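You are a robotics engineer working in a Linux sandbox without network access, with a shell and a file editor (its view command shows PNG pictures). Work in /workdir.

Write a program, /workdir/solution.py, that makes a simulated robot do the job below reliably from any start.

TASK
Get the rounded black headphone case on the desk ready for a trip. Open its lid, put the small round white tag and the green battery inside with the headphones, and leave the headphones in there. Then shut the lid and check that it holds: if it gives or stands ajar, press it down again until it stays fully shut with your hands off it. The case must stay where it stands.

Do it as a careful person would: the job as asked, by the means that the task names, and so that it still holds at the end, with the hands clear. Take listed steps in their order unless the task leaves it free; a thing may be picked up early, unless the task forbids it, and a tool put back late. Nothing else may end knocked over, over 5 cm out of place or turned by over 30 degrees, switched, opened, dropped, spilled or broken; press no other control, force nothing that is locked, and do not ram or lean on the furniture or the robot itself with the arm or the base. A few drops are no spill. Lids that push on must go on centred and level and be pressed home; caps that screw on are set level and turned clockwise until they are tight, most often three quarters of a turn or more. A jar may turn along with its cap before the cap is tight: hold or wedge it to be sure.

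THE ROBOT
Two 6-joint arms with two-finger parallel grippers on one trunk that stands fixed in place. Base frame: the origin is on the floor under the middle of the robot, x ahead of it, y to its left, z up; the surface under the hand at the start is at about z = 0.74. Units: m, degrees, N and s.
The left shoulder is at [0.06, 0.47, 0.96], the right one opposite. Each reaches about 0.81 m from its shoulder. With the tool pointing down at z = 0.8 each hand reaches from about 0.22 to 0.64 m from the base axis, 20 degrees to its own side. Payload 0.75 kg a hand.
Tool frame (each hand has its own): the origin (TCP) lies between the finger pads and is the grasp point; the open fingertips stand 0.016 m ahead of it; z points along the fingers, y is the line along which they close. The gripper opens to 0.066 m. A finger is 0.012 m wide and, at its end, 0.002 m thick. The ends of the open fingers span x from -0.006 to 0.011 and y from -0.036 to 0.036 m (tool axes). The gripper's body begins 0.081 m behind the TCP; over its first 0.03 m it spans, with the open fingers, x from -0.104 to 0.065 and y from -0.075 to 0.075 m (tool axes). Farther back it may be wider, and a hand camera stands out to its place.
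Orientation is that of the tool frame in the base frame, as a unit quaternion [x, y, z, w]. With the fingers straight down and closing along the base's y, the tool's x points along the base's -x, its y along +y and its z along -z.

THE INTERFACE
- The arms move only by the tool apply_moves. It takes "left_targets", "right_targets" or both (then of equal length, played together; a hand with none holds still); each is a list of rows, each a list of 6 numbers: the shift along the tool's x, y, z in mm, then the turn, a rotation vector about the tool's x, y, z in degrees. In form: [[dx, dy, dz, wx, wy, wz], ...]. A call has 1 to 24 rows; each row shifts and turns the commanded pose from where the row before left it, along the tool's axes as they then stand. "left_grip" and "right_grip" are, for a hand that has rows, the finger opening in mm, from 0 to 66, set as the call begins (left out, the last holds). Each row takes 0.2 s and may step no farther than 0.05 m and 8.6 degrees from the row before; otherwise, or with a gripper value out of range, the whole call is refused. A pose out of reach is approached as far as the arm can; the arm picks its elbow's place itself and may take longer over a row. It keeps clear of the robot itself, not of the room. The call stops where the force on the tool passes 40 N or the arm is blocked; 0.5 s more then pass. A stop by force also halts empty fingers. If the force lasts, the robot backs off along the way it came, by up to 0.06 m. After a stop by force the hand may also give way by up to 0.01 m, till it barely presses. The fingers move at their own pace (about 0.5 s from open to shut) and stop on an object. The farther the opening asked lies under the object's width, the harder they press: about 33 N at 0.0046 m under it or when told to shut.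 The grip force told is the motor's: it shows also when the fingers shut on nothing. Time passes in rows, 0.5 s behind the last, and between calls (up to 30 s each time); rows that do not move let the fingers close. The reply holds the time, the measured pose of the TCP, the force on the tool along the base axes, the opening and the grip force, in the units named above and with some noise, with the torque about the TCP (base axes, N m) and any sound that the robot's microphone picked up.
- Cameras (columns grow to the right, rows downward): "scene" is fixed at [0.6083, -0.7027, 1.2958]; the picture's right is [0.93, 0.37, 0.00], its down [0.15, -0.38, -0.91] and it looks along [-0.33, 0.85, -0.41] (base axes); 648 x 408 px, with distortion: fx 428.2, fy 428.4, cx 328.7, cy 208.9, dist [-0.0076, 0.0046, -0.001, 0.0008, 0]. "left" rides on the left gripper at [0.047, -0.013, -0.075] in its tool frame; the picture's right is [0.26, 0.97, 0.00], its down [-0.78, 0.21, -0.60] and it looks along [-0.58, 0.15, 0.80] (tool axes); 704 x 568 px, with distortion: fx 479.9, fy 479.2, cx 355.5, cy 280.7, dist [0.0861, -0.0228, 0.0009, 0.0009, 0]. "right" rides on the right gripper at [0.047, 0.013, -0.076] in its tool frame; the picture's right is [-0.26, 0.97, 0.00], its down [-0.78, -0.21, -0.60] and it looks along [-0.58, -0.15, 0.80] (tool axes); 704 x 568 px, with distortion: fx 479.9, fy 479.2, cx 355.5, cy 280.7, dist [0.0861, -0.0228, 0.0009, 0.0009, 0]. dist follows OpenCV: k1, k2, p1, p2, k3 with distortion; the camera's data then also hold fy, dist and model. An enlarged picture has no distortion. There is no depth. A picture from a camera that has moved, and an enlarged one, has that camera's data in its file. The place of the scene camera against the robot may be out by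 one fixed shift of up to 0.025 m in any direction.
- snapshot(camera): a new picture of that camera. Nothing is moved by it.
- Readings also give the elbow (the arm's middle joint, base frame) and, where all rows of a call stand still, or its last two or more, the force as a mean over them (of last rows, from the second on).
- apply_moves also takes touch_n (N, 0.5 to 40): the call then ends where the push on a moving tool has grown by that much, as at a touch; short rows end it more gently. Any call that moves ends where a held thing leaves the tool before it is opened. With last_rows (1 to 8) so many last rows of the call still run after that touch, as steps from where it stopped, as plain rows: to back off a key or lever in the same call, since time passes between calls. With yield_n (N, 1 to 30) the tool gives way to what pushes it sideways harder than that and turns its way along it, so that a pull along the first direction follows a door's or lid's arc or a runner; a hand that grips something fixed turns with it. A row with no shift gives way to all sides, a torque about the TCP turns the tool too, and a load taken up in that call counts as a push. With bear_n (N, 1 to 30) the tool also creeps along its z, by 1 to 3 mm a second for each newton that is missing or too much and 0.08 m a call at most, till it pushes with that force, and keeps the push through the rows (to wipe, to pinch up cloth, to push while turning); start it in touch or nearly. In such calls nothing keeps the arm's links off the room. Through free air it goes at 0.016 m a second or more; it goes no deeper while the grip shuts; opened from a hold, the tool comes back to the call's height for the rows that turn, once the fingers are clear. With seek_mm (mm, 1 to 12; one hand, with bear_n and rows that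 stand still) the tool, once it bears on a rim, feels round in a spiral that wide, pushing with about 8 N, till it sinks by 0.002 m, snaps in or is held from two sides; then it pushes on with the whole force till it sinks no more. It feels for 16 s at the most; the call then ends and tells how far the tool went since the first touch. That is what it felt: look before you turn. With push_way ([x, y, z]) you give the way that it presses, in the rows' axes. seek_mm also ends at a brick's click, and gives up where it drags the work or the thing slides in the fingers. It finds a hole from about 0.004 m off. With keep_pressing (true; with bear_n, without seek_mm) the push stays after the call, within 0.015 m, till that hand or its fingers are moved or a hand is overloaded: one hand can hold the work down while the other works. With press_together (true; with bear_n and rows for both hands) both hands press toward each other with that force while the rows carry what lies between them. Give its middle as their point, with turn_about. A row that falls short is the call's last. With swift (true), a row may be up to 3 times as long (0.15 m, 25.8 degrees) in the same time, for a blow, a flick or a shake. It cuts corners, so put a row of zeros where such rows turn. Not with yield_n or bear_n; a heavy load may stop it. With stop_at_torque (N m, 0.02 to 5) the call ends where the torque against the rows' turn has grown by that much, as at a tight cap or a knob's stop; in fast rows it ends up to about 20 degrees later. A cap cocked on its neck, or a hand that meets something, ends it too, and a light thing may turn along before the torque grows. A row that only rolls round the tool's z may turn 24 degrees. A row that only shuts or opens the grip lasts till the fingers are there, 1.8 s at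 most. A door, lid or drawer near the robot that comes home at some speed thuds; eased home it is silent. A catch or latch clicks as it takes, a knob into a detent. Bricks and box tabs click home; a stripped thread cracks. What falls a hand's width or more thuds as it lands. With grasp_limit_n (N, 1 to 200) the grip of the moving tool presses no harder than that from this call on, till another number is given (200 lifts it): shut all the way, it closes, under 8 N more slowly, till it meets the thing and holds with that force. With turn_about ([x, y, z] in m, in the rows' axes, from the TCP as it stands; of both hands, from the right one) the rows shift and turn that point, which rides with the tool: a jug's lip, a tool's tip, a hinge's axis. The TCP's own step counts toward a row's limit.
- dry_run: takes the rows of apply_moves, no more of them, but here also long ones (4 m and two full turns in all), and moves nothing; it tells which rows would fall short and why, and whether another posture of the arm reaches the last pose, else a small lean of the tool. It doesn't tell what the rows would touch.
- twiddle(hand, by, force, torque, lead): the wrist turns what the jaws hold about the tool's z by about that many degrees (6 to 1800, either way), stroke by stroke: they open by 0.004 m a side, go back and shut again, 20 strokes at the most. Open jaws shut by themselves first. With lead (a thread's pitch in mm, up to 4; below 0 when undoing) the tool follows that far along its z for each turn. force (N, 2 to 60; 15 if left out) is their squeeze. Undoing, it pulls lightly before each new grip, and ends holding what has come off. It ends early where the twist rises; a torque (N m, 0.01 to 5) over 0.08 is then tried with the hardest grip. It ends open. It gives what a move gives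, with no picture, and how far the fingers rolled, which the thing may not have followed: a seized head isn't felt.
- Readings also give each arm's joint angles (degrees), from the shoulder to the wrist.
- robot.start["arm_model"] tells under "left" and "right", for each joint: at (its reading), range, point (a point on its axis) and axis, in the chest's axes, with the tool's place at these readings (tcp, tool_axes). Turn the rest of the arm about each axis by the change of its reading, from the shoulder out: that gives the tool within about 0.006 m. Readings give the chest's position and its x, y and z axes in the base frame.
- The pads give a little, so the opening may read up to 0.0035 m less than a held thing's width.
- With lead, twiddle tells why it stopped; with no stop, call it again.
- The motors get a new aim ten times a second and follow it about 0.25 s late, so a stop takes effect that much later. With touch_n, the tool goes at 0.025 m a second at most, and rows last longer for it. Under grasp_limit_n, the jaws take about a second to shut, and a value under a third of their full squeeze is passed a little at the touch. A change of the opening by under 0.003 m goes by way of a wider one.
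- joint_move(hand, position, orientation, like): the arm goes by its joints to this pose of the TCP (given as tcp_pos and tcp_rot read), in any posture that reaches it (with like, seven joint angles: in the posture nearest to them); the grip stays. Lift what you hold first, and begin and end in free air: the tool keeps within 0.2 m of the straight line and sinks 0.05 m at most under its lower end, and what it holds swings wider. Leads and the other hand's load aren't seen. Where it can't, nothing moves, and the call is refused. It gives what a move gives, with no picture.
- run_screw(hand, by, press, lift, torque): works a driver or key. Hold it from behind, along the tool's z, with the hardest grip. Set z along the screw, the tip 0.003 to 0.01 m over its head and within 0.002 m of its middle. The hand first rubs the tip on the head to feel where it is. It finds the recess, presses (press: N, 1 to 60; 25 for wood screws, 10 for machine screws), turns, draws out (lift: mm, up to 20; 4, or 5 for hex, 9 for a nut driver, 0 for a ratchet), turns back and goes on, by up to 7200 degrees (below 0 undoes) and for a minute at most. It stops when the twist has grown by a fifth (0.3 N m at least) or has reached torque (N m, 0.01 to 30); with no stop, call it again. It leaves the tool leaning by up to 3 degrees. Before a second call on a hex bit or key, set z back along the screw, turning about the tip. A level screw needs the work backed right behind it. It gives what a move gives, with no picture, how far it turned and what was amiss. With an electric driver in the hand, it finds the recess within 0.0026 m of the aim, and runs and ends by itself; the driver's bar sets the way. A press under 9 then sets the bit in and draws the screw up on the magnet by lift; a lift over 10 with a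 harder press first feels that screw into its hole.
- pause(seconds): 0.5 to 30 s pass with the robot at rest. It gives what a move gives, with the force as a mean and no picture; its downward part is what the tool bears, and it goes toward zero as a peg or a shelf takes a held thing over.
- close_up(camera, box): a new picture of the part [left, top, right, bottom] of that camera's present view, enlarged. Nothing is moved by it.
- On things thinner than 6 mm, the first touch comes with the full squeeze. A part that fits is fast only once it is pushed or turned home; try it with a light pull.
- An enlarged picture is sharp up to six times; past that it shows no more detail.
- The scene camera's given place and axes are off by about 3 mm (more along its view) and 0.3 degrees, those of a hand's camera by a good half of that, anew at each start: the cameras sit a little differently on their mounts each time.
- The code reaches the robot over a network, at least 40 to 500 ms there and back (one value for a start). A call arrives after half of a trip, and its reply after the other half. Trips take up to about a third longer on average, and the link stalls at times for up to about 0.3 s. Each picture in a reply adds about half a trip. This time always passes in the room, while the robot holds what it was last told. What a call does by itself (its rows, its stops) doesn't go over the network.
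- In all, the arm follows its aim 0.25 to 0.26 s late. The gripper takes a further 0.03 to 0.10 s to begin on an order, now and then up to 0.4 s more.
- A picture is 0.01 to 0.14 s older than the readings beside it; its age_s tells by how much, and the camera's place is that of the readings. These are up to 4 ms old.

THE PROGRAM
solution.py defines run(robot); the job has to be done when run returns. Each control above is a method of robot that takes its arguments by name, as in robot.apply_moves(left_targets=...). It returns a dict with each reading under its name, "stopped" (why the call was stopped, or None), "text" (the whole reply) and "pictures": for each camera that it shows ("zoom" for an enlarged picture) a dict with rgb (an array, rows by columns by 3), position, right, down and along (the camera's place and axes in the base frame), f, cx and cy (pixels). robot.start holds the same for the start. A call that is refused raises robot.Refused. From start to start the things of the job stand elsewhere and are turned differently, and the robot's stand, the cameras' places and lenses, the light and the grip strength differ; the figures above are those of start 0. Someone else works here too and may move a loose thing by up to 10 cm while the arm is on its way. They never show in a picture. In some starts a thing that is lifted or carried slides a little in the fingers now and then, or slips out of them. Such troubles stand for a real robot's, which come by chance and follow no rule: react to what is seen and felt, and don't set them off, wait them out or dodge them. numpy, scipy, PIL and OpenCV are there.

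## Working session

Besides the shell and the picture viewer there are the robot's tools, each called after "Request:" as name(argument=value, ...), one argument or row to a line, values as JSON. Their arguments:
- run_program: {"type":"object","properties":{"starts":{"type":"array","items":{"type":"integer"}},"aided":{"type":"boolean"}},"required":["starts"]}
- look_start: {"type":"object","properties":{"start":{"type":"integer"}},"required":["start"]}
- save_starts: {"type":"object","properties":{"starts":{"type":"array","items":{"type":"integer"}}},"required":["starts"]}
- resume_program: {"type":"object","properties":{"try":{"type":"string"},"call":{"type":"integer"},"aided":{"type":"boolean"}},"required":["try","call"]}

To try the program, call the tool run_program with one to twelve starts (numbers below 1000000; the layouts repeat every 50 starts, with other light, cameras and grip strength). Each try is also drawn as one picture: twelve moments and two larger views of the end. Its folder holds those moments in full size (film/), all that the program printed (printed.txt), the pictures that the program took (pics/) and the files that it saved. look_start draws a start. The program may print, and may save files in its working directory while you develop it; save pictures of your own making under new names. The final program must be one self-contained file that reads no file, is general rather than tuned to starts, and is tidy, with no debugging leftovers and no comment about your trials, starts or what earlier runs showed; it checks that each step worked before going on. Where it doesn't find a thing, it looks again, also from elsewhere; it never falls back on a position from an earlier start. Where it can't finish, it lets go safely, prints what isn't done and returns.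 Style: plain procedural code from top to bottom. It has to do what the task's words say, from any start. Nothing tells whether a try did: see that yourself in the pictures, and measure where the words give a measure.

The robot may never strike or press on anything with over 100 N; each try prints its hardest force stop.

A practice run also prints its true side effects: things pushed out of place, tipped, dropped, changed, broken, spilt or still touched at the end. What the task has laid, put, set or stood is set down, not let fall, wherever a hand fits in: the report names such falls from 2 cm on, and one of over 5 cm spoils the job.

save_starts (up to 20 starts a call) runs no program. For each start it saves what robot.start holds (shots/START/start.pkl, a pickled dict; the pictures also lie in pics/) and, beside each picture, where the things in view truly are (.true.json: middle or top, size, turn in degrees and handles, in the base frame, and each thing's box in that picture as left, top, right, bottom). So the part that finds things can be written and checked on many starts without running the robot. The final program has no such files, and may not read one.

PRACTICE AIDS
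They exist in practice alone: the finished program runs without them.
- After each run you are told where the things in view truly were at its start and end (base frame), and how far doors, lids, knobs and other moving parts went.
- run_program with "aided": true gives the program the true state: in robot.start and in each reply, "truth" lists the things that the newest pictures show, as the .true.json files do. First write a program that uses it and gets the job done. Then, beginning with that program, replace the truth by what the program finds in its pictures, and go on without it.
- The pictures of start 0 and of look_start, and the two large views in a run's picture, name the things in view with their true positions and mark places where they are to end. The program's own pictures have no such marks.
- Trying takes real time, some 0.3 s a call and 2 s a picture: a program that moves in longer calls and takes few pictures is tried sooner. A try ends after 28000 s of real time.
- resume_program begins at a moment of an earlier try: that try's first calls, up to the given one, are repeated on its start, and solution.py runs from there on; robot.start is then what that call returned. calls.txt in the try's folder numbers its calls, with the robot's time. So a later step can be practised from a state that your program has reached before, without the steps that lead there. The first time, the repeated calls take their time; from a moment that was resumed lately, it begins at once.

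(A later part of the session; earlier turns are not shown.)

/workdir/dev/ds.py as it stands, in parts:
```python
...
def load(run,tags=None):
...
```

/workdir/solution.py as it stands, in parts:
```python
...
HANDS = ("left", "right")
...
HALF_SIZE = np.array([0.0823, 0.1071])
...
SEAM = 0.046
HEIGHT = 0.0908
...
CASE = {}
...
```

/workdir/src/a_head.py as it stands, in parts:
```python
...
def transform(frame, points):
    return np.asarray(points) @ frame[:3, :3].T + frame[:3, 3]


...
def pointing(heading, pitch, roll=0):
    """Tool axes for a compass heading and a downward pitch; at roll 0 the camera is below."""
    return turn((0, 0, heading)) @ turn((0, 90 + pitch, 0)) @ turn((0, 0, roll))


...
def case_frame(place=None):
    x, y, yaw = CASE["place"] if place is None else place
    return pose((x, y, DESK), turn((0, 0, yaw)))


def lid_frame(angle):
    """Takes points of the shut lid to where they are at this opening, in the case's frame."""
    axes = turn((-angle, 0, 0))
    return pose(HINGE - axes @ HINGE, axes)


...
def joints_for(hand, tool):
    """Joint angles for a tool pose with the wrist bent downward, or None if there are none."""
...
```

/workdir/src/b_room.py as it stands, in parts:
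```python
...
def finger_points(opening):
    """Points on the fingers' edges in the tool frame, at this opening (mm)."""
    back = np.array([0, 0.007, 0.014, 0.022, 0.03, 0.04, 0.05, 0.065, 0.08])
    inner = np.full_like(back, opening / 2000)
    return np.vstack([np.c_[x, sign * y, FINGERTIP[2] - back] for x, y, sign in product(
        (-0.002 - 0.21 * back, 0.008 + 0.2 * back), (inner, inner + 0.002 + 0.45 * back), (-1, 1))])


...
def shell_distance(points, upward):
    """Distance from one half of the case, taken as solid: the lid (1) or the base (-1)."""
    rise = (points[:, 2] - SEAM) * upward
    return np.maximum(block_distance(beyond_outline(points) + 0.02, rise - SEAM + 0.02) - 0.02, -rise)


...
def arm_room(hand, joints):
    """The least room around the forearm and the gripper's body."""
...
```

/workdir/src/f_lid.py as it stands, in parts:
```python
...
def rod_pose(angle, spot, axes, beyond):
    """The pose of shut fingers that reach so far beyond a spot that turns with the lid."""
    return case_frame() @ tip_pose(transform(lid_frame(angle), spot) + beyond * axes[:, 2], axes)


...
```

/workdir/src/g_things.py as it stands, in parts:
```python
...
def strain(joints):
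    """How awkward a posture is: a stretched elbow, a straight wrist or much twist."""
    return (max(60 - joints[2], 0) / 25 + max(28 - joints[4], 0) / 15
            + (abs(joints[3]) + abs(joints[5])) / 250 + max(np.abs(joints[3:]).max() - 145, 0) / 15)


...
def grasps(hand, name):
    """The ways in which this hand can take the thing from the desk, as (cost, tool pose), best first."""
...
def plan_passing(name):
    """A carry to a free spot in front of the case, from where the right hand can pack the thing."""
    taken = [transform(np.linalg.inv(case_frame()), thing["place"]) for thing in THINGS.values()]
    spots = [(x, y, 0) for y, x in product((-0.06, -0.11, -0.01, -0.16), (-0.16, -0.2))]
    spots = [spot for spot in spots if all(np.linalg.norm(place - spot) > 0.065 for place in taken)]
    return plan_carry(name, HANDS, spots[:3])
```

```bash
cd /workdir; cat src/f_lid.py src/g_things.py src/z_dev.py dev/mk.sh dev/lib.py dev/x2.py
```

```text
# ---------------------------------------------------------------- the lid

def look_at_case(robot, hand, angles):
    """Measure the case's place and its lid's angle, starting from each of these angles. Returns the sighting."""
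    side = SIDE[hand]
    spread = np.array([0.015, 0.015, 4, 8, 0.0012, 0.0012, 0.0012, 0.25, 0.25, 0.25])
    for eye in ((-0.24, 0.04, 0.33), (-0.16, 0.10, 0.38), (-0.26, 0.10, 0.26)):
        eye, target = transform(case_frame(), [np.multiply(eye, (1, side, 1)), (0, 0, 0.05)])
        if not travel(robot, hand, viewpoint(hand, eye, target, (-1, 0, 0))):
            continue
        view = take_view(robot, hand)
        states = [np.r_[CASE["place"], angle, np.zeros(6)] for angle in angles]
        states += [search_case(view, state, 160)[0] for state in states]
        best = max((fit_case(view, state, spread) for state in states), key=lambda sighting: sighting["count"])
        print('   look', hand, (best['state'][:4] * (1e3, 1e3, 1, 1)).round(1), best['count'], best['share'].round(2))
        if best["share"] > 0.45:
            return best
    return None


def pinch_pose(angle, shift=(0, 0, 0)):
    """The tool's pose with a fingertip on each side of the tab."""
    on_tab = tip_pose(np.array([0, -0.1135, TAB_HEIGHT - 0.001]), pointing(90, 20))
    return case_frame() @ shifted(lid_frame(angle) @ on_tab, shift)


def rod_pose(angle, spot, axes, beyond):
    """The pose of shut fingers that reach so far beyond a spot that turns with the lid."""
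    return case_frame() @ tip_pose(transform(lid_frame(angle), spot) + beyond * axes[:, 2], axes)


def rod_axes(hand, spot, angles, headings, pitches):
    """The first direction in which the fingers can follow a spot of the lid through these angles."""
    for heading in headings:
        for pitch in pitches:
            axes = pointing(heading, pitch)
            if all(joints_for(hand, rod_pose(angle, spot, axes, beyond)) is not None
                   for angle in angles for beyond in (-0.035, 0.035)):
                return axes
    raise Unfinished(f"the {hand} hand cannot reach the lid")


def arc(first, last):
    return np.linspace(first, last, int(abs(last - first) / 6) + 2)[1:]


def open_lid(robot):
    under_side = (-HALF_SIZE[0], -0.04, SEAM - 0.021)
    axes = rod_axes("left", under_side, (22, 60, 102), (-22, -28, -34, -40), (24, 30))
    travel(robot, "right", joints_for("right", pinch_pose(0, (0, -0.04, 0.03))))
    grip(robot, "right", 44)
    glide(robot, "right", [pinch_pose(0, (0, -0.02, 0))])
    settle(robot, "right", pinch_pose(0, (0, -0.02, 0)), 0.002)
    glide(robot, "right", [pinch_pose(0)], step=0.004)
    print('settle', settle(robot, "right", pinch_pose(0)), 'gap', grip(robot, "right", 0))
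    glide(robot, "right", [pinch_pose(8, (0, -0.005, 0))], step=0.014)
    tr(robot, 'pop')
    look_at_case(robot, "left", (8, 0))
    glide(robot, "right", [pinch_pose(angle) for angle in arc(8, 24)])
    settle(robot, "right", pinch_pose(24), 0.0015)
    tr(robot, '24')
    seen = look_at_case(robot, "left", (22,))
    CASE["lid"] = 22
    grip(robot, "left", 0)
    print(travel(robot, "left", joints_for("left", rod_pose(22, under_side, axes, -0.035))))
    settle(robot, "left", rod_pose(22, under_side, axes, -0.035), 0.003)
    glide(robot, "left", [rod_pose(22, under_side, axes, 0.032)])
    tr(robot, 'rod')
    grip(robot, "right", OPEN)
    glide(robot, "right", [pinch_pose(24, (0, -0.05, 0.01))])
    tr(robot, 'released')
    rest(robot, "right")
    glide(robot, "left", [rod_pose(angle, under_side, axes, 0.032) for angle in arc(22, 104)])
    glide(robot, "left", [rod_pose(104, under_side, axes, -0.035)])
    CASE["lid"] = 115
    grip(robot, "left", OPEN)
    tr(robot, 'open')
    look_at_case(robot, "left", (115,))
    rest(robot, "left")
    look_at_case(robot, "right", (115,))


def lower_lid(robot):
    behind, under_front = (-0.05, -0.045, HEIGHT + 0.006), (-0.01, -HALF_SIZE[1], SEAM - 0.014)
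    pushing = rod_axes("left", behind, (115, 85, 52), (-28, -34, -40), (22, 30))
    bearing = rod_axes("right", under_front, (47, 25, 7), (65, 55), (18, 24))
    grip(robot, "right", 0)
    print(travel(robot, "right", joints_for("right", rod_pose(47, under_front, bearing, 0.028))))
    grip(robot, "left", 0)
    print(travel(robot, "left", joints_for("left", rod_pose(123, behind, pushing, -0.06))))
    glide(robot, "left", [rod_pose(123, behind, pushing, 0.005)])
    tr(robot, 'behind')
    glide(robot, "left", [rod_pose(angle, behind, pushing, 0.005) for angle in arc(123, 52)], step=0.009)
    tr(robot, 'pushed')
    glide(robot, "left", [rod_pose(58, behind, pushing, -0.06)])
    CASE["lid"] = 47
    grip(robot, "left", OPEN)
    rest(robot, "left")
    glide(robot, "right", [rod_pose(angle, under_front, bearing, 0.01 + 0.018 * angle / 47) for angle in arc(47, 6)])
    tr(robot, 'low')
    glide(robot, "right", [rod_pose(5, under_front, bearing, -0.04)], step=0.005)
    CASE["lid"] = 0
    tr(robot, 'off')
    look_at_case(robot, "left", (0,))


def press_lid(robot):
    def over_lid(height):
        return case_frame() @ tip_pose(np.array([0, -0.065, HEIGHT + height]), pointing(50, 60))
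    print(travel(robot, "right", joints_for("right", over_lid(0.035))))
    for h in (0.012, 0.006, 0, -0.006, -0.012):
        glide(robot, "right", [over_lid(h)], step=0.004)
        tr(robot, f'press {h} {(tool_now("right")[:3, 3] - over_lid(0)[:3, 3]) * 1000}')
    glide(robot, "right", [over_lid(0.04)])
    tr(robot, 'off')
    look_at_case(robot, "left", (0,))


# ---------------------------------------------------------------- seeing the tag and the battery

def coloured_patches(view, name):
    """Outlines of the patches that have a thing's colour, and whether each is wholly in view."""
    red, green, blue = np.moveaxis(cv2.GaussianBlur(view["rgb"], (0, 0), 0.8).astype(float), 2, 0)
    if name == "battery":
        mask = (green > 1.2 * red + 6) & (green > 1.1 * blue + 6)
        masks = [cv2.morphologyEx(np.uint8(mask), cv2.MORPH_CLOSE, np.ones((5, 5), np.uint8))]
    else:
        masks = [np.uint8((blue > level) & (blue > 0.62 * red)) for level in (80, 105, 130, 160, 190, 220)]
    for mask in masks:
        for outline in cv2.findContours(mask, cv2.RETR_LIST, cv2.CHAIN_APPROX_NONE)[0]:
            if not 40 < cv2.contourArea(outline) < 40000:
                continue
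            patch = cv2.fillPoly(np.zeros_like(mask), [outline], 1)
            if mask[patch > 0].mean() < 0.7:
                continue
            border = cv2.dilate(patch, np.ones((9, 9), np.uint8)) > cv2.dilate(patch, np.ones((5, 5), np.uint8))
            if name == "battery" or np.median(blue[patch > 0]) - np.percentile(blue[border], 70) > 35:
                yield outline[:, 0], view["free"][border].mean() > 0.95


def spot_thing(view, name):
    """The patch that best has the thing's size: its place, its heading and whether it is in the case."""
    length, width, height = SIZES[name]
    to_case = np.linalg.inv(case_frame())
    best, least = None, 1
    for outline, whole in coloured_patches(view, name):
        at_rim = transform(to_case, on_level(view, outline, SEAM))
        inside = CASE["lid"] > 60 and beyond_outline(at_rim).max() < -0.003
        points = on_level(view, outline, height / 2 + 0.012 * inside)
        hull = cv2.convexHull(np.float32(1000 * points[:, :2]))
        corners = cv2.boxPoints(cv2.minAreaRect(hull)).astype(float) / 1000
        across, along = sorted([corners[1] - corners[0], corners[2] - corners[1]], key=np.linalg.norm)
        long, wide = np.linalg.norm(along), np.linalg.norm(across)
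        if name == "battery":
            misfit = max(abs(long - 0.044) / 0.012, abs(wide - 0.017) / 0.009)
        else:
            filling = cv2.contourArea(np.float32(points[:, :2])) / (long * wide + 1e-9)
            misfit = max(abs(long - 0.029) / 0.007, abs(wide - 0.0275) / 0.0045, abs(filling - 0.78) / 0.1)
        if inside and (0.013 if name == "tag" else 0.005) < wide and 0.015 < long < length + 0.012:
            misfit = min(misfit, 0.9)
        elif not whole:
            continue
        place = np.r_[corners.mean(axis=0), DESK + height / 2]
        x, y = place[:2] - CASE["place"][:2]
        if misfit < least and -0.33 < x < 0.14 and -0.38 < y < 0.33:
            least = misfit
            best = {"place": place, "heading": np.degrees(np.arctan2(along[1], along[0])), "inside": inside}
    return best


def note_things(view):
    """Note what the view shows of the things that are not packed yet. Returns their names."""
    seen = {name: spot_thing(view, name) for name in SIZES if not THINGS.get(name, {}).get("inside")}
    THINGS.update({name: thing for name, thing in seen.items() if thing})
    return [name for name, thing in seen.items() if thing]


def locate(robot, name, first_look):
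    """Look for a thing, first at a spot in the case's frame and then all over. Returns whether it was seen."""
    spots = [(0, 0.02), (-0.14, 0.02), (-0.11, 0.17), (-0.14, -0.13), (0, -0.2), (-0.13, -0.28),
             (-0.23, 0.1), (-0.23, -0.08), (0, 0.19), (0.08, -0.2)]
    spots = [first_look] + sorted(spots, key=lambda spot: np.linalg.norm(np.subtract(spot, first_look)))
    for standing in ((-0.08, 0, 0.32), (-0.19, 0, 0.24)):
        for x, y in spots:
            hands = sorted(HANDS, key=lambda hand: -SIDE[hand] * (y + CASE["place"][1] - 0.03))
            for hand in hands[:1 if standing[2] > 0.3 else 2]:
                view = view_from(robot, hand, np.add((x, y, 0), standing), (x + 0.015, y, 0))
                if view and name in note_things(view):
                    return True
    return False


# ---------------------------------------------------------------- planning to pick and to place

def thing_points(name):
    """Points on a thing's upper and lower edges, in the base frame."""
    length, width, height = SIZES[name]
    angles = np.radians(np.arange(0, 360, 30))
    points = [(length / 2 * np.cos(a), width / 2 * np.sin(a), z) for a in angles for z in (-height / 2, height / 2)]
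    return transform(pose(THINGS[name]["place"], turn((0, 0, THINGS[name]["heading"]))), points)


def strain(joints):
    """How awkward a posture is: a stretched elbow, a straight wrist or much twist."""
    return (max(60 - joints[2], 0) / 25 + max(28 - joints[4], 0) / 15
            + (abs(joints[3]) + abs(joints[5])) / 250 + max(np.abs(joints[3:]).max() - 145, 0) / 15)


def grasp_pose(name, axes):
    """The tool's pose with the thing between the pads and the lowest fingertip on the desk."""
    pad = FINGERTIP - (0.004 * np.clip(2 * axes[2, 0], -1, 1), 0, SIZES[name][2] / 2)
    tool = pose(THINGS[name]["place"] - axes @ pad, axes)
    return shifted(tool, (0, 0, DESK - transform(tool, finger_points(grasp_opening(name)))[:, 2].min()))


def grasp_opening(name):
    return round(1000 * SIZES[name][1]) + 18


def backed(tool, distance):
    return shifted(tool, -distance * tool[:3, 2])


def grasps(hand, name):
    """The ways in which this hand can take the thing from the desk, as (cost, tool pose), best first."""
    if name == "tag":
        headings, leans = range(0, 360, 15), (0,)
    else:
        headings, leans = THINGS[name]["heading"] + np.array([0, 180]), (0, -9, 9)
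    others = [thing_points(other) for other, thing in THINGS.items() if other != name and not thing["inside"]]
    result = []
    for heading, tilt, lean in product(headings, range(-48, 49, 12), leans):
        tool = grasp_pose(name, pointing(heading, 90 - tilt) @ turn((lean, 0, 0)))
        low, high = joints_for(hand, tool), joints_for(hand, backed(tool, 0.065))
        if low is None or high is None or np.abs(high - low).max() > 40:
            continue
        fingers = transform(tool, finger_points(grasp_opening(name)))
        room = min(room_distance(fingers).min() + 0.007, arm_room(hand, low), clearance(hand, high))
        crowded = any(np.linalg.norm(fingers[:, None] - points, axis=2).min() < 0.007 for points in others)
        if room > 0.011:
            cost = (tilt / 30) ** 2 + abs(lean) / 9 + 4 * crowded + max(0.025 - room, 0) * 100
            result.append((cost + strain(low), tool))
    return sorted(result, key=lambda option: option[0])


def release(hand, name, grasp, spots):
    """The best way to set a thing down at one of the spots, as (cost, tool pose), or None."""
    held = transform(np.linalg.inv(grasp), thing_points(name))
    parts = np.vstack([held, finger_points(1000 * SIZES[name][1] + 7)])
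    packed = [thing["place"][:2] for thing in THINGS.values() if thing["inside"]]
    options = []
    for spot, swing, tilt in product(spots, range(0, 360, 15), (0, 10, 20, 30)):
        way = np.radians(bearing(hand, spot))
        axes = turn((tilt * np.sin(way), -tilt * np.cos(way), 0)) @ turn((0, 0, swing)) @ grasp[:3, :3]
        tool = pose(spot - axes @ held.mean(axis=0), axes)
        if np.linalg.norm(tool[:3, 3] - WRIST_TO_TCP * axes[:, 2] - shoulder(hand)) > WRIST_REACH:
            continue
        on_other = any(np.linalg.norm(spot[:2] - place) < 0.04 for place in packed)
        rise = spot[2] + 0.001 + 0.005 * on_other - transform(tool, parts)[:, 2].min()
        joints = joints_for(hand, shifted(tool, (0, 0, rise)))
        fall = rise - SIZES[name][2] / 2
        if joints is not None and fall < 0.013:
            options.append((strain(joints) + 120 * fall + tilt / 40, shifted(tool, (0, 0, rise)), joints))
    best = None
    for cost, tool, joints in sorted(options, key=lambda option: option[0]):
        if best and cost > best[0]:
            break
        room = room_distance(transform(tool, parts)).min()
        cost += max(0.012 - room, 0) * 250
        if room > 0.002 and (not best or cost < best[0]) and arm_room(hand, joints) > 0.015:
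            above = joints_for(hand, shifted(tool, (0, 0, 0.075)))
            if above is not None and np.abs(above - joints).max() < 45 and arm_room(hand, above) > 0.015:
                best = cost, tool
    return best


def plan_carry(name, hands, spots):
    """The best (hand, grasp, release) that takes a thing to one of these spots of the case's frame, or None."""
    plans = []
    for hand in hands:
        found = 0
        for cost, grasp in grasps(hand, name)[:15]:
            setting = release(hand, name, grasp, transform(case_frame(), spots))
            if setting:
                plans.append((cost + setting[0], (hand, grasp, setting[1])))
                found += 1
            if found == 3:
                break
    return min(plans, key=lambda plan: plan[0])[1] if plans else None


def plan_packing(name):
    shifts = [(0, 0), (0.01, 0.012), (0.016, 0), (0, 0.016), (0.013, -0.012), (0.02, 0.016)]
    return plan_carry(name, HANDS, [POCKET + (x, y, 0) for x, y in shifts])


def plan_passing(name):
    """A carry to a free spot in front of the case, from where the right hand can pack the thing."""
    taken = [transform(np.linalg.inv(case_frame()), thing["place"]) for thing in THINGS.values()]
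    spots = [(x, y, 0) for y, x in product((-0.06, -0.11, -0.01, -0.16), (-0.16, -0.2))]
    spots = [spot for spot in spots if all(np.linalg.norm(place - spot) > 0.065 for place in taken)]
    return plan_carry(name, HANDS, spots[:3])


import pickle as _pk, time as _time
np.set_printoptions(precision=3, suppress=True, linewidth=220)
_LOG = []
def _truth(r):
    return {t['name']: t for t in r.get('truth', []) if 'centre' in t}
def tr(robot, tag='', c='scene'):
    T = _truth(robot.snapshot(camera=c)); l = T.get('headphone case lid', {}); k = T.get('headphone case', {})
    print('  ', tag, 'lid', l.get('now'), 'piv', l.get('pivot'), 'case', k.get('centre'), k.get('yaw'), k.get('tilt'))
    return T
class _Spy:
    def __init__(s, robot): s.r = robot; s.start = robot.start; s.Refused = robot.Refused; _LOG.append(('start', {}, robot.start, None))
    def __getattr__(s, name):
        def call(**k):
            import copy, traceback
            r = getattr(s.r, name)(**k)
            _LOG.append((name, k, r, copy.deepcopy(dict(ARMS=ARMS, CASE=CASE, stack=[f.name for f in traceback.extract_stack()[-7:-1]]))))
            heard = [l for l in r['text'].split('\n') if 'heard' in l]
            if r['stopped'] or heard: print('  [call', len(_LOG) - 1, _LOG[-1][3]['stack'][-3:], r['stopped'], heard, ']')
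            return r
        return call
_run = run
def run(robot):
    try: _run(_Spy(robot))
    finally: _pk.dump(_LOG, open('log.pkl', 'wb'))
#!/bin/bash
# usage: mk.sh [experiment file]  -> solution.py with the logging tail
cd /workdir; cat src/[a-y]_*.py $1 src/z_dev.py > solution.py; python3 -c "import ast;ast.parse(open('/workdir/solution.py').read())"
import pickle,json,glob,time,copy
exec(''.join(open(f).read() for f in sorted(glob.glob('/workdir/src/[a-y]_*.py'))))
np.set_printoptions(precision=3,suppress=True,linewidth=200)
def views_of(run):
    L=pickle.load(open(f'/workdir/runs/{run}/log.pkl','rb'));out=[]
    for i,(n,k,r,st) in enumerate(L):
        if n=='snapshot' and k['camera']!='scene':
            ARMS.update(copy.deepcopy(st['ARMS']));v=make_view(k['camera'],r['pictures'][k['camera']]);v['i']=i;v['st']=st;v['truth']={t['name']:t for t in r.get('truth',[]) if 'centre' in t};out.append(v)
    ARMS.update(copy.deepcopy(L[-1][3]['ARMS']));CASE.update(L[-1][3]['CASE'])
    return out,L
def top(v,frame,z,box,res=0.0005):
    xs,ys=np.meshgrid(np.arange(box[0],box[2],res),np.arange(box[3],box[1],-res))
    P=transform(np.linalg.inv(camera_pose(v))@frame,np.dstack([xs,ys,np.full_like(xs,z)]));u=to_pixels(v,P).astype('float32')
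    return cv2.remap(v['rgb'],u[...,0],u[...,1],cv2.INTER_LINEAR)

def run(robot):
    begin(robot)
    S, m = calibrate(robot)
    print('share', np.array([s['share'] for s in S]).round(2), 'miss', np.round(m, 2), 'place', (CASE['place'] * [1e3, 1e3, 1]).round(1))
    open_lid(robot); lower_lid(robot); press_lid(robot)
```

View /workdir/start0/pics/000_scene.png

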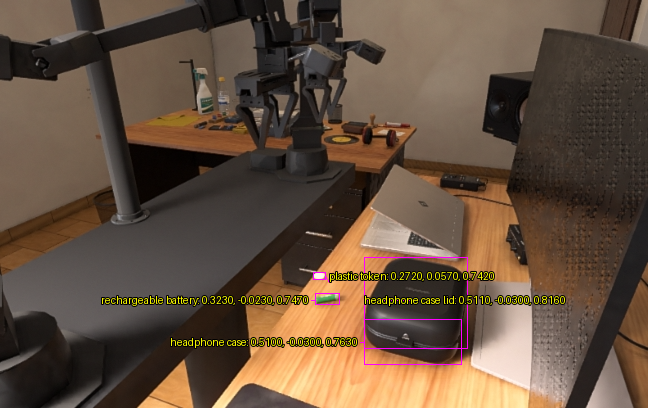

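```bash
cd /workdir; ls runs/015_start1 runs/015_start1/pics runs/015_start1/film runs/014_start8; cat runs/015_start1/printed.txt; cat dev/x3.py dev/t5.py dev/mont.py; cat runs/014_start8/printed.txt | head -40
```

```text
runs/014_start8:
calls.txt
film
film.png
log.pkl
pics
printed.txt
solution.py

runs/015_start1:
calls.txt
film
film.png
log.pkl
pics
printed.txt
solution.py

runs/015_start1/film:
00_0s.png
01_0s.png
02_5s.png
03_5s.png
04_12s.png
05_12s.png
06_17s.png
07_17s.png
08_24s.png
09_24s.png
10_29s.png
11_29s.png

runs/015_start1/pics:
000_left.json
000_left.png
000_right.json
000_right.png
000_scene.json
000_scene.png
first err [0.5 0.9 3. ] lag [ 0.05  0.58  0.75 -0.44 -0.49  0.42]
a up err [-1.1 -1.4 -1.2] lag [ 0.15 -1.23 -0.98 -0.22  0.59 -0.06]
a down err [-0.5  1.9  3.3] lag [ 0.05  0.68  0.65 -0.69 -0.39  0.72]
  [call 4 ['glide', 'drive', 'send'] stopped in row 1 (right hand): the force on the tool changed by as much as was asked; the commanded pose now lies on the row's line, as far along as the tool got [] ]
touch err [  -1.     1.3 -137.6] lag [0. 0. 0. 0. 0. 0.]
['time_s: 9.7', "right joints allow a turn about the tool's z of: [160.0, -190.0]", "stopped in row 1 (right hand): the force on the tool changed by as much as was asked; the commanded pose now lies on the row's line, as far along as the tool got"]
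b up err [-1.1 -1.4  1.9] lag [-0.15 -0.93 -0.78  0.33  0.29 -0.16]
b down err [-0.3 -1.9  1.9] lag [-0.03  0.88  0.05 -0.09 -0.09 -0.18]
b up err [-1.  -1.2  1.7] lag [ 0.05 -1.03 -0.68  0.53  0.19 -0.66]
b down err [-0.1 -0.8  2.8] lag [-0.05  0.88  0.25 -0.39 -0.19  0.22]
sync 17.8 [ 0.  -0.1 -0.1  0.1  0.  -0.1] ['time_s: 17.8']
c up err [-1.8 -1.3 -7.3] lag [ 0.25 -2.03 -1.08 -0.07  0.69  0.04]
c down err [-1.  -1.4 -5.7] lag [ 0.15 -0.52  0.55 -0.19 -0.49  0.22]
high err [-2.6 -1.  -6.5] lag [ 0.05 -1.92 -0.99  0.13  0.19 -0.21]
sync 25.3 [-0.1 -0.2  0.   0.   0.   0. ] ['time_s: 25.3']
d up err [-1.1 -1.8 -4.7] lag [-0.15 -0.23  0.37 -0.12 -0.61 -0.06]
d down err [-0.8 -2.9 -5.5] lag [-0.03 -0.42  0.45  0.01 -0.59 -0.18]

def run(robot):
    for hand in HANDS:
        ARMS[hand] = {"offset": np.zeros(6), "mount": np.zeros(3), "opening": OPEN}
    take_readings(robot.start)
    for hand in HANDS: ARMS[hand]["aim"] = ARMS[hand]["read"]
    h = 'right'; A = ARMS[h]
    def go(p, tag, **k):
        r = glide(robot, h, [pose(p, pointing(30, 80))], **k)
        print(tag, 'err', ((tool_now(h)[:3, 3] - p) * 1000).round(1), 'lag', (A['aim'] - A['read']).round(2)); return r
    def probe(tag):
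        go((0.36, -0.2, 0.95), tag + ' up'); go((0.36, -0.2, 0.88), tag + ' down')
    def sync(tag):
        T = tool_pose(h, A['read'])
        r = robot.joint_move(hand=h, position=T[:3, 3].tolist(), orientation=Rotation.from_matrix(T[:3, :3]).as_quat().tolist(), like=np.insert(A['read'], 2, 0).tolist())
        A['aim'] = A['read']; take_readings(r); print(tag, r['time_s'], (A['aim'] - A['read']).round(2), [l for l in r['text'].split('\n') if not l.startswith(('left_', 'right_', 'chest'))])
    go((0.36, -0.2, 0.88), 'first'); probe('a')
    r = go((0.36, -0.2, 1.02), 'touch', touch_n=1); print([l for l in r['text'].split('\n') if not l.startswith(('left_', 'right_', 'chest'))])
    probe('b'); probe('b'); sync('sync'); probe('c')
    go((0.36, -0.2, 1.0), 'high'); sync('sync'); probe('d')
from lib import *
import sys
rows=pickle.load(open('layouts.pkl','rb'))
def desc(p):
    if p is None:return 'None'
    h,g,r=p;t=lambda T:round(np.degrees(np.arccos(-T[2,2])))
    return f'{h[0]} tilt {t(g)}>{t(r)} q{joints_for(h,g).round().astype(int)[3:]}>{joints_for(h,r).round().astype(int)[2:]} at {((transform(r,FINGERTIP)-case_frame()[:3,3])*1000).round().astype(int)}'
for s,c,t,b,yaw in rows[int(sys.argv[1])::2]:
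    CASE.update(place=np.r_[c,0],lid=115);THINGS.clear()
    THINGS.update(tag=dict(place=np.r_[t,.7425],heading=0,inside=False),battery=dict(place=np.r_[b,.747],heading=yaw+90,inside=False))
    t0=time.time();o=[]
    for n in SIZES:
        p=plan_packing(n);o.append(desc(p))
        if p is None:o.append('PASS '+desc(plan_passing(n)))
        THINGS[n].update(inside=True,place=np.r_[c+[.01,.03],.745])
    print(s,*o,round(time.time()-t0),sep=' | ',flush=True)
import sys,glob
from PIL import Image,ImageDraw
# usage: mont.py out cols scale files...
out,cols,sc=sys.argv[1],int(sys.argv[2]),float(sys.argv[3]);fs=sys.argv[4:]
ims=[Image.open(f).convert('RGB') for f in fs]
w=int(max(i.size[0] for i in ims)*sc);h=int(max(i.size[1] for i in ims)*sc)
M=Image.new('RGB',(w*cols,h*((len(ims)+cols-1)//cols)))
for k,(f,i) in enumerate(zip(fs,ims)):
    i=i.resize((int(i.size[0]*sc),int(i.size[1]*sc)),Image.LANCZOS);d=ImageDraw.Draw(i);d.rectangle([0,0,6*len(f[-38:])+4,12],fill=0);d.text((2,0),f[-38:],fill=(255,255,0))
    M.paste(i,((k%cols)*w,(k//cols)*h))
M.save(out)
share [0.94 0.72 0.98 0.95 0.99 0.94 0.9 ] miss [0.37 0.31 0.19 0.26 0.2  0.4  0.25] place [565.  -77.7  -0. ]
settle 0.0011868764970575792 gap 0.0274
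   pop lid 6.1 piv [0.558, 0.026, 0.786] case [0.558, -0.082, 0.763] 0.0 0
   look left [563.5 -81.    0.5   6.3] 147 0.94
   24 lid 24.2 piv [0.56, 0.029, 0.787] case [0.56, -0.08, 0.763] 0.0 0
   look left [565.2 -77.7   0.   24.2] 159 0.89
True
   rod lid 24.7 piv [0.568, 0.021, 0.786] case [0.566, -0.087, 0.763] -1.0 0
   released lid 23.7 piv [0.572, 0.023, 0.787] case [0.568, -0.086, 0.763] -2.0 0
   open lid 115.0 piv [0.575, 0.024, 0.786] case [0.57, -0.085, 0.763] -3.0 0
   look left [574.9 -81.7  -2.6 115.1] 153 0.92
   look right [574.7 -81.5  -2.8 115.5] 131 0.82
True
True
Traceback (most recent call last):
  File "solution.py", line 761, in run
    try: _run(_Spy(robot))
         ~~~~^^^^^^^^^^^^^
  File "solution.py", line 737, in run
    open_lid(robot); lower_lid(robot); press_lid(robot)
                     ~~~~~~~~~^^^^^^^
  File "solution.py", line 705, in lower_lid
    glide(robot, "left", [rod_pose(123, behind, pushing, 0.005)])
    ~~~~~^^^^^^^^^^^^^^^^^^^^^^^^^^^^^^^^^^^^^^^^^^^^^^^^^^^^^^^^
  File "solution.py", line 272, in glide
    raise Unfinished(f"the {hand} arm cannot reach where it has to go")
<run_path>.Unfinished: the left arm cannot reach where it has to go
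```

```bash
cd /workdir/dev; cat > t6.py <<'E'
from lib import *
rows=pickle.load(open('layouts.pkl','rb'))
def desc(p):
    if p is None:return 'None'
    h,g,r=p;t=lambda T:round(np.degrees(np.arccos(-T[2,2])))
    return f'{h[0]} tilt {t(g)}>{t(r)} q{joints_for(h,g).round().astype(int)[2:]}>{joints_for(h,r).round().astype(int)[2:]}'
for s,c,t,b,yaw in rows:
    if s not in (1,3,4,5,14,15,17,18,19,21): continue
    CASE.update(place=np.r_[c,0],lid=115);THINGS.clear()
    THINGS.update(tag=dict(place=np.r_[t,.7425],heading=0,inside=False),battery=dict(place=np.r_[b,.747],heading=yaw+90,inside=False))
    n='battery' if s==4 else 'tag'
    o=[[ (len(g), round(g[0][0],1) if g else None) for g in [grasps(h,n) for h in HANDS]]]
    CASE['lid']=0
    o+=[[ (len(g), round(g[0][0],1) if g else None) for g in [grasps(h,n) for h in HANDS]]]
    print(s,c,((t-c)*1000).round(),((b-c)*1000).round(),yaw,*o,desc(plan_passing(n)),flush=True)
E
python3 t6.py
```

```text
1 [ 0.51 -0.03] [-114.  191.] [-202. -115.] 26.0 [(4, np.float64(2.8)), (0, None)] [(24, np.float64(0.7)), (0, None)] l tilt 12>12 q[ 87 -12  58 -51]>[ 64  12  57 114]
3 [0.51 0.02] [-63. 208.] [-221. -102.] -47.0 [(0, None), (0, None)] [(1, np.float64(3.9)), (0, None)] l tilt 48>48 q[105 -70  52 137]>[ 91 -88  29 117]
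4 [0.56 0.02] [-147.   91.] [ -85. -195.] 39.0 [(0, None), (41, np.float64(0.3))] [(0, None), (32, np.float64(0.4))] r tilt 0>0 q[77  0 56 86]>[70  0 60  1]
5 [ 0.51 -0.03] [-160.  205.] [-200.   54.] 86.0 [(10, np.float64(1.8)), (1, np.float64(4.7))] [(21, np.float64(0.7)), (1, np.float64(4.3))] l tilt 24>24 q[ 87 -15  69 -29]>[ 61  23  47 122]
14 [0.51 0.02] [-63. 153.] [-200.   51.] -93.0 [(0, None), (0, None)] [(19, np.float64(0.9)), (0, None)] l tilt 12>12 q[96 -3 34 10]>[62  0 52  0]
15 [0.51 0.02] [-92. 145.] [-207.   17.] -30.0 [(0, None), (0, None)] [(33, np.float64(0.6)), (0, None)] l tilt 12>12 q[101   2  32  -7]>[62  0 52  0]
17 [ 0.56 -0.08] [-120.  204.] [-202.  -17.] 172.0 [(3, np.float64(3.0)), (1, np.float64(5.1))] [(14, np.float64(1.0)), (1, np.float64(4.2))] r tilt 48>48 q[ 56 -42  18  51]>[ 70 -35  89 142]
18 [0.51 0.02] [-69. 205.] [-121. -147.] -89.0 [(0, None), (0, None)] [(4, np.float64(1.8)), (0, None)] l tilt 12>12 q[ 93 -16  50 -71]>[ 64  12  57 114]
19 [ 0.56 -0.03] [-97. 189.] [-229.   60.] -126.0 [(0, None), (0, None)] [(17, np.float64(1.2)), (0, None)] l tilt 12>21 q[ 70 -12  65 -57]>[ 56   9  46 144]
21 [ 0.51 -0.03] [-130.  189.] [-232.  -13.] -142.0 [(6, np.float64(2.2)), (1, np.float64(4.0))] [(30, np.float64(0.4)), (1, np.float64(4.0))] l tilt 12>21 q[ 90 -12  57 -49]>[  58  -10   46 -138]
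```

```bash
cd /workdir/dev; cat > t7.py <<'E'
from lib import *
places=[(x,y,0) for x in (.5,.575) for y in (-.095,.03)]
def fingers_room(T,angle):
    P=transform(np.linalg.inv(case_frame())@T,finger_points(0))
    return shell_distance(transform(np.linalg.inv(lid_frame(angle)),P),1).min(), shell_distance(P,-1).min()
CASE.update(place=np.array([.56,-.08,0]),lid=24)
print('insert')
for off in (0.021,0.029,0.033):
  for hd,p in ((-22,24),(-34,24),(-40,24),(-28,30),(-40,30)):
    ax=pointing(hd,p);spot=(-HALF_SIZE[0],-0.04,SEAM-off)
    print(off,hd,p,[ (np.array(fingers_room(rod_pose(a,spot,ax,0.03),a))*1000).round().astype(int).tolist() for a in (24,45,70,90,104)])
print('behind')
for spot in ((-0.04,-0.075,HEIGHT+0.008),(-0.05,-0.06,HEIGHT+0.008)):
  for hd in (-20,-30,-40,-50):
    for p in (35,45,55,65):
        ax=pointing(hd,p);ok=[];rm=[]
        for pl in places:
            CASE['place']=np.array(pl);S=[];R=[]
            for a,b in ((122,-0.05),(122,0),(100,0),(80,0),(54,0),(58,-0.05)):
                CASE['lid']=min(a,115);q=joints_for('left',rod_pose(a,spot,ax,b));S.append(9 if q is None else strain(q));R.append(0 if q is None else arm_room('left',q))
            ok.append(round(max(S),1));rm.append(round(min(R)*1000))
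        if max(ok)<9:print(spot[:2],hd,p,np.array(ok),rm,[round(fingers_room(rod_pose(a,spot,ax,0),min(a,115))[0]*1000) for a in (122,100,80,54)])
E
python3 t7.py
```

```text
insert
0.021 -22 24 [[-2, 24], [-4, 73], [-3, 115], [1, 131], [2, 132]]
0.021 -34 24 [[-4, 24], [-4, 73], [-4, 115], [-4, 131], [0, 132]]
0.021 -40 24 [[-7, 24], [-7, 73], [-7, 115], [-5, 131], [-2, 132]]
0.021 -28 30 [[-3, 22], [-4, 70], [-3, 113], [-3, 129], [1, 129]]
0.021 -40 30 [[-8, 22], [-8, 70], [-8, 113], [-4, 129], [-1, 129]]
0.029 -22 24 [[2, 17], [2, 67], [2, 112], [2, 131], [6, 134]]
0.029 -34 24 [[-2, 17], [-4, 67], [-4, 112], [2, 131], [3, 134]]
0.029 -40 24 [[-2, 17], [-5, 67], [-3, 112], [0, 131], [2, 134]]
0.029 -28 30 [[-3, 14], [-3, 65], [-3, 110], [3, 129], [4, 131]]
0.029 -40 30 [[-4, 14], [-5, 65], [-4, 110], [-2, 129], [1, 131]]
0.033 -22 24 [[2, 13], [2, 65], [2, 111], [6, 131], [8, 135]]
0.033 -34 24 [[2, 13], [-2, 65], [0, 111], [4, 131], [6, 135]]
0.033 -40 24 [[-1, 13], [-1, 65], [-1, 111], [0, 131], [2, 135]]
0.033 -28 30 [[1, 11], [-2, 62], [0, 108], [5, 129], [7, 132]]
0.033 -40 30 [[-4, 11], [-4, 62], [-4, 108], [-2, 129], [3, 132]]
behind
(-0.04, -0.075) -50 45 [1.2 0.7 0.7 0.6] [68, 68, 68, 68] [19, 2, 3, 6]
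(-0.05, -0.06) -50 45 [1.5 0.9 0.9 0.6] [58, 58, 58, 58] [17, 2, 3, 6]
```

```bash
cd /workdir; ls shots/3 shots/3/pics; python3 dev/mont.py /tmp/m.png 2 1 shots/3/pics/000_left.png shots/3/pics/000_scene.png; python3 - <<'E'
import json
d=json.load(open('/workdir/shots/3/pics/000_left.true.json'))
for t in (d if isinstance(d,list) else d.get('things',d)): print(t)
E
```

```text
shots/3:
pics
start.pkl

shots/3/pics:
000_left.json
000_left.png
000_left.true.json
000_right.json
000_right.png
000_right.true.json
000_scene.json
000_scene.png
000_scene.true.json
{'name': 'headphone case lid', 'centre': [0.511, 0.02, 0.816], 'handles': [[0.51, -0.097, 0.791]], 'moves': 'turns', 'axis': [-1.0, 0.0, 0.0], 'pivot': [0.51, 0.128, 0.786], 'now': -0.0, 'shut_open': [0.0, 115.0], 'box': [-10, 72, 250, 300]}
{'name': 'plastic token', 'centre': [0.447, 0.228, 0.742], 'size': [0.027, 0.027, 0.005], 'yaw': -140.0, 'tilt': 0, 'foot_top_z': [0.74, 0.745], 'box': [349, 159, 376, 185]}
{'name': 'rechargeable battery', 'centre': [0.289, -0.082, 0.747], 'size': [0.014, 0.05, 0.014], 'yaw': -47.0, 'tilt': 0, 'foot_top_z': [0.74, 0.754]}
{'name': 'curved monitor', 'centre': [0.715, 0.08, 1.043], 'handles': [[0.723, 0.08, 1.249]], 'moves': 'turns', 'axis': [-0.01, 1.0, 0.0], 'pivot': [0.714, 0.08, 1.046], 'now': 0.0, 'shut_open': [-3.0, 14.0], 'box': [-13, 374, 562, 579]}
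{'name': 'laptop enter key', 'centre': [0.475, 0.337, 0.751], 'handles': [[0.475, 0.337, 0.752]], 'moves': 'slides', 'axis': [0.0, 0.0, -1.0], 'now': -0.0, 'shut_open': [0.0, 0.001]}
{'name': 'laptop lid', 'centre': [0.44, 0.455, 0.805], 'handles': [[0.331, 0.448, 0.855]], 'moves': 'turns', 'axis': [-0.07, 1.0, 0.0], 'pivot': [0.549, 0.462, 0.753], 'now': 24.4, 'shut_open': [0.0, 130.0], 'box': [383, 110, 721, 314]}
{'name': 'headphone case', 'centre': [0.51, 0.02, 0.763], 'size': [0.165, 0.215, 0.046], 'yaw': 0.0, 'tilt': 0, 'foot_top_z': [0.74, 0.786], 'box': [-8, 64, 254, 256]}
```

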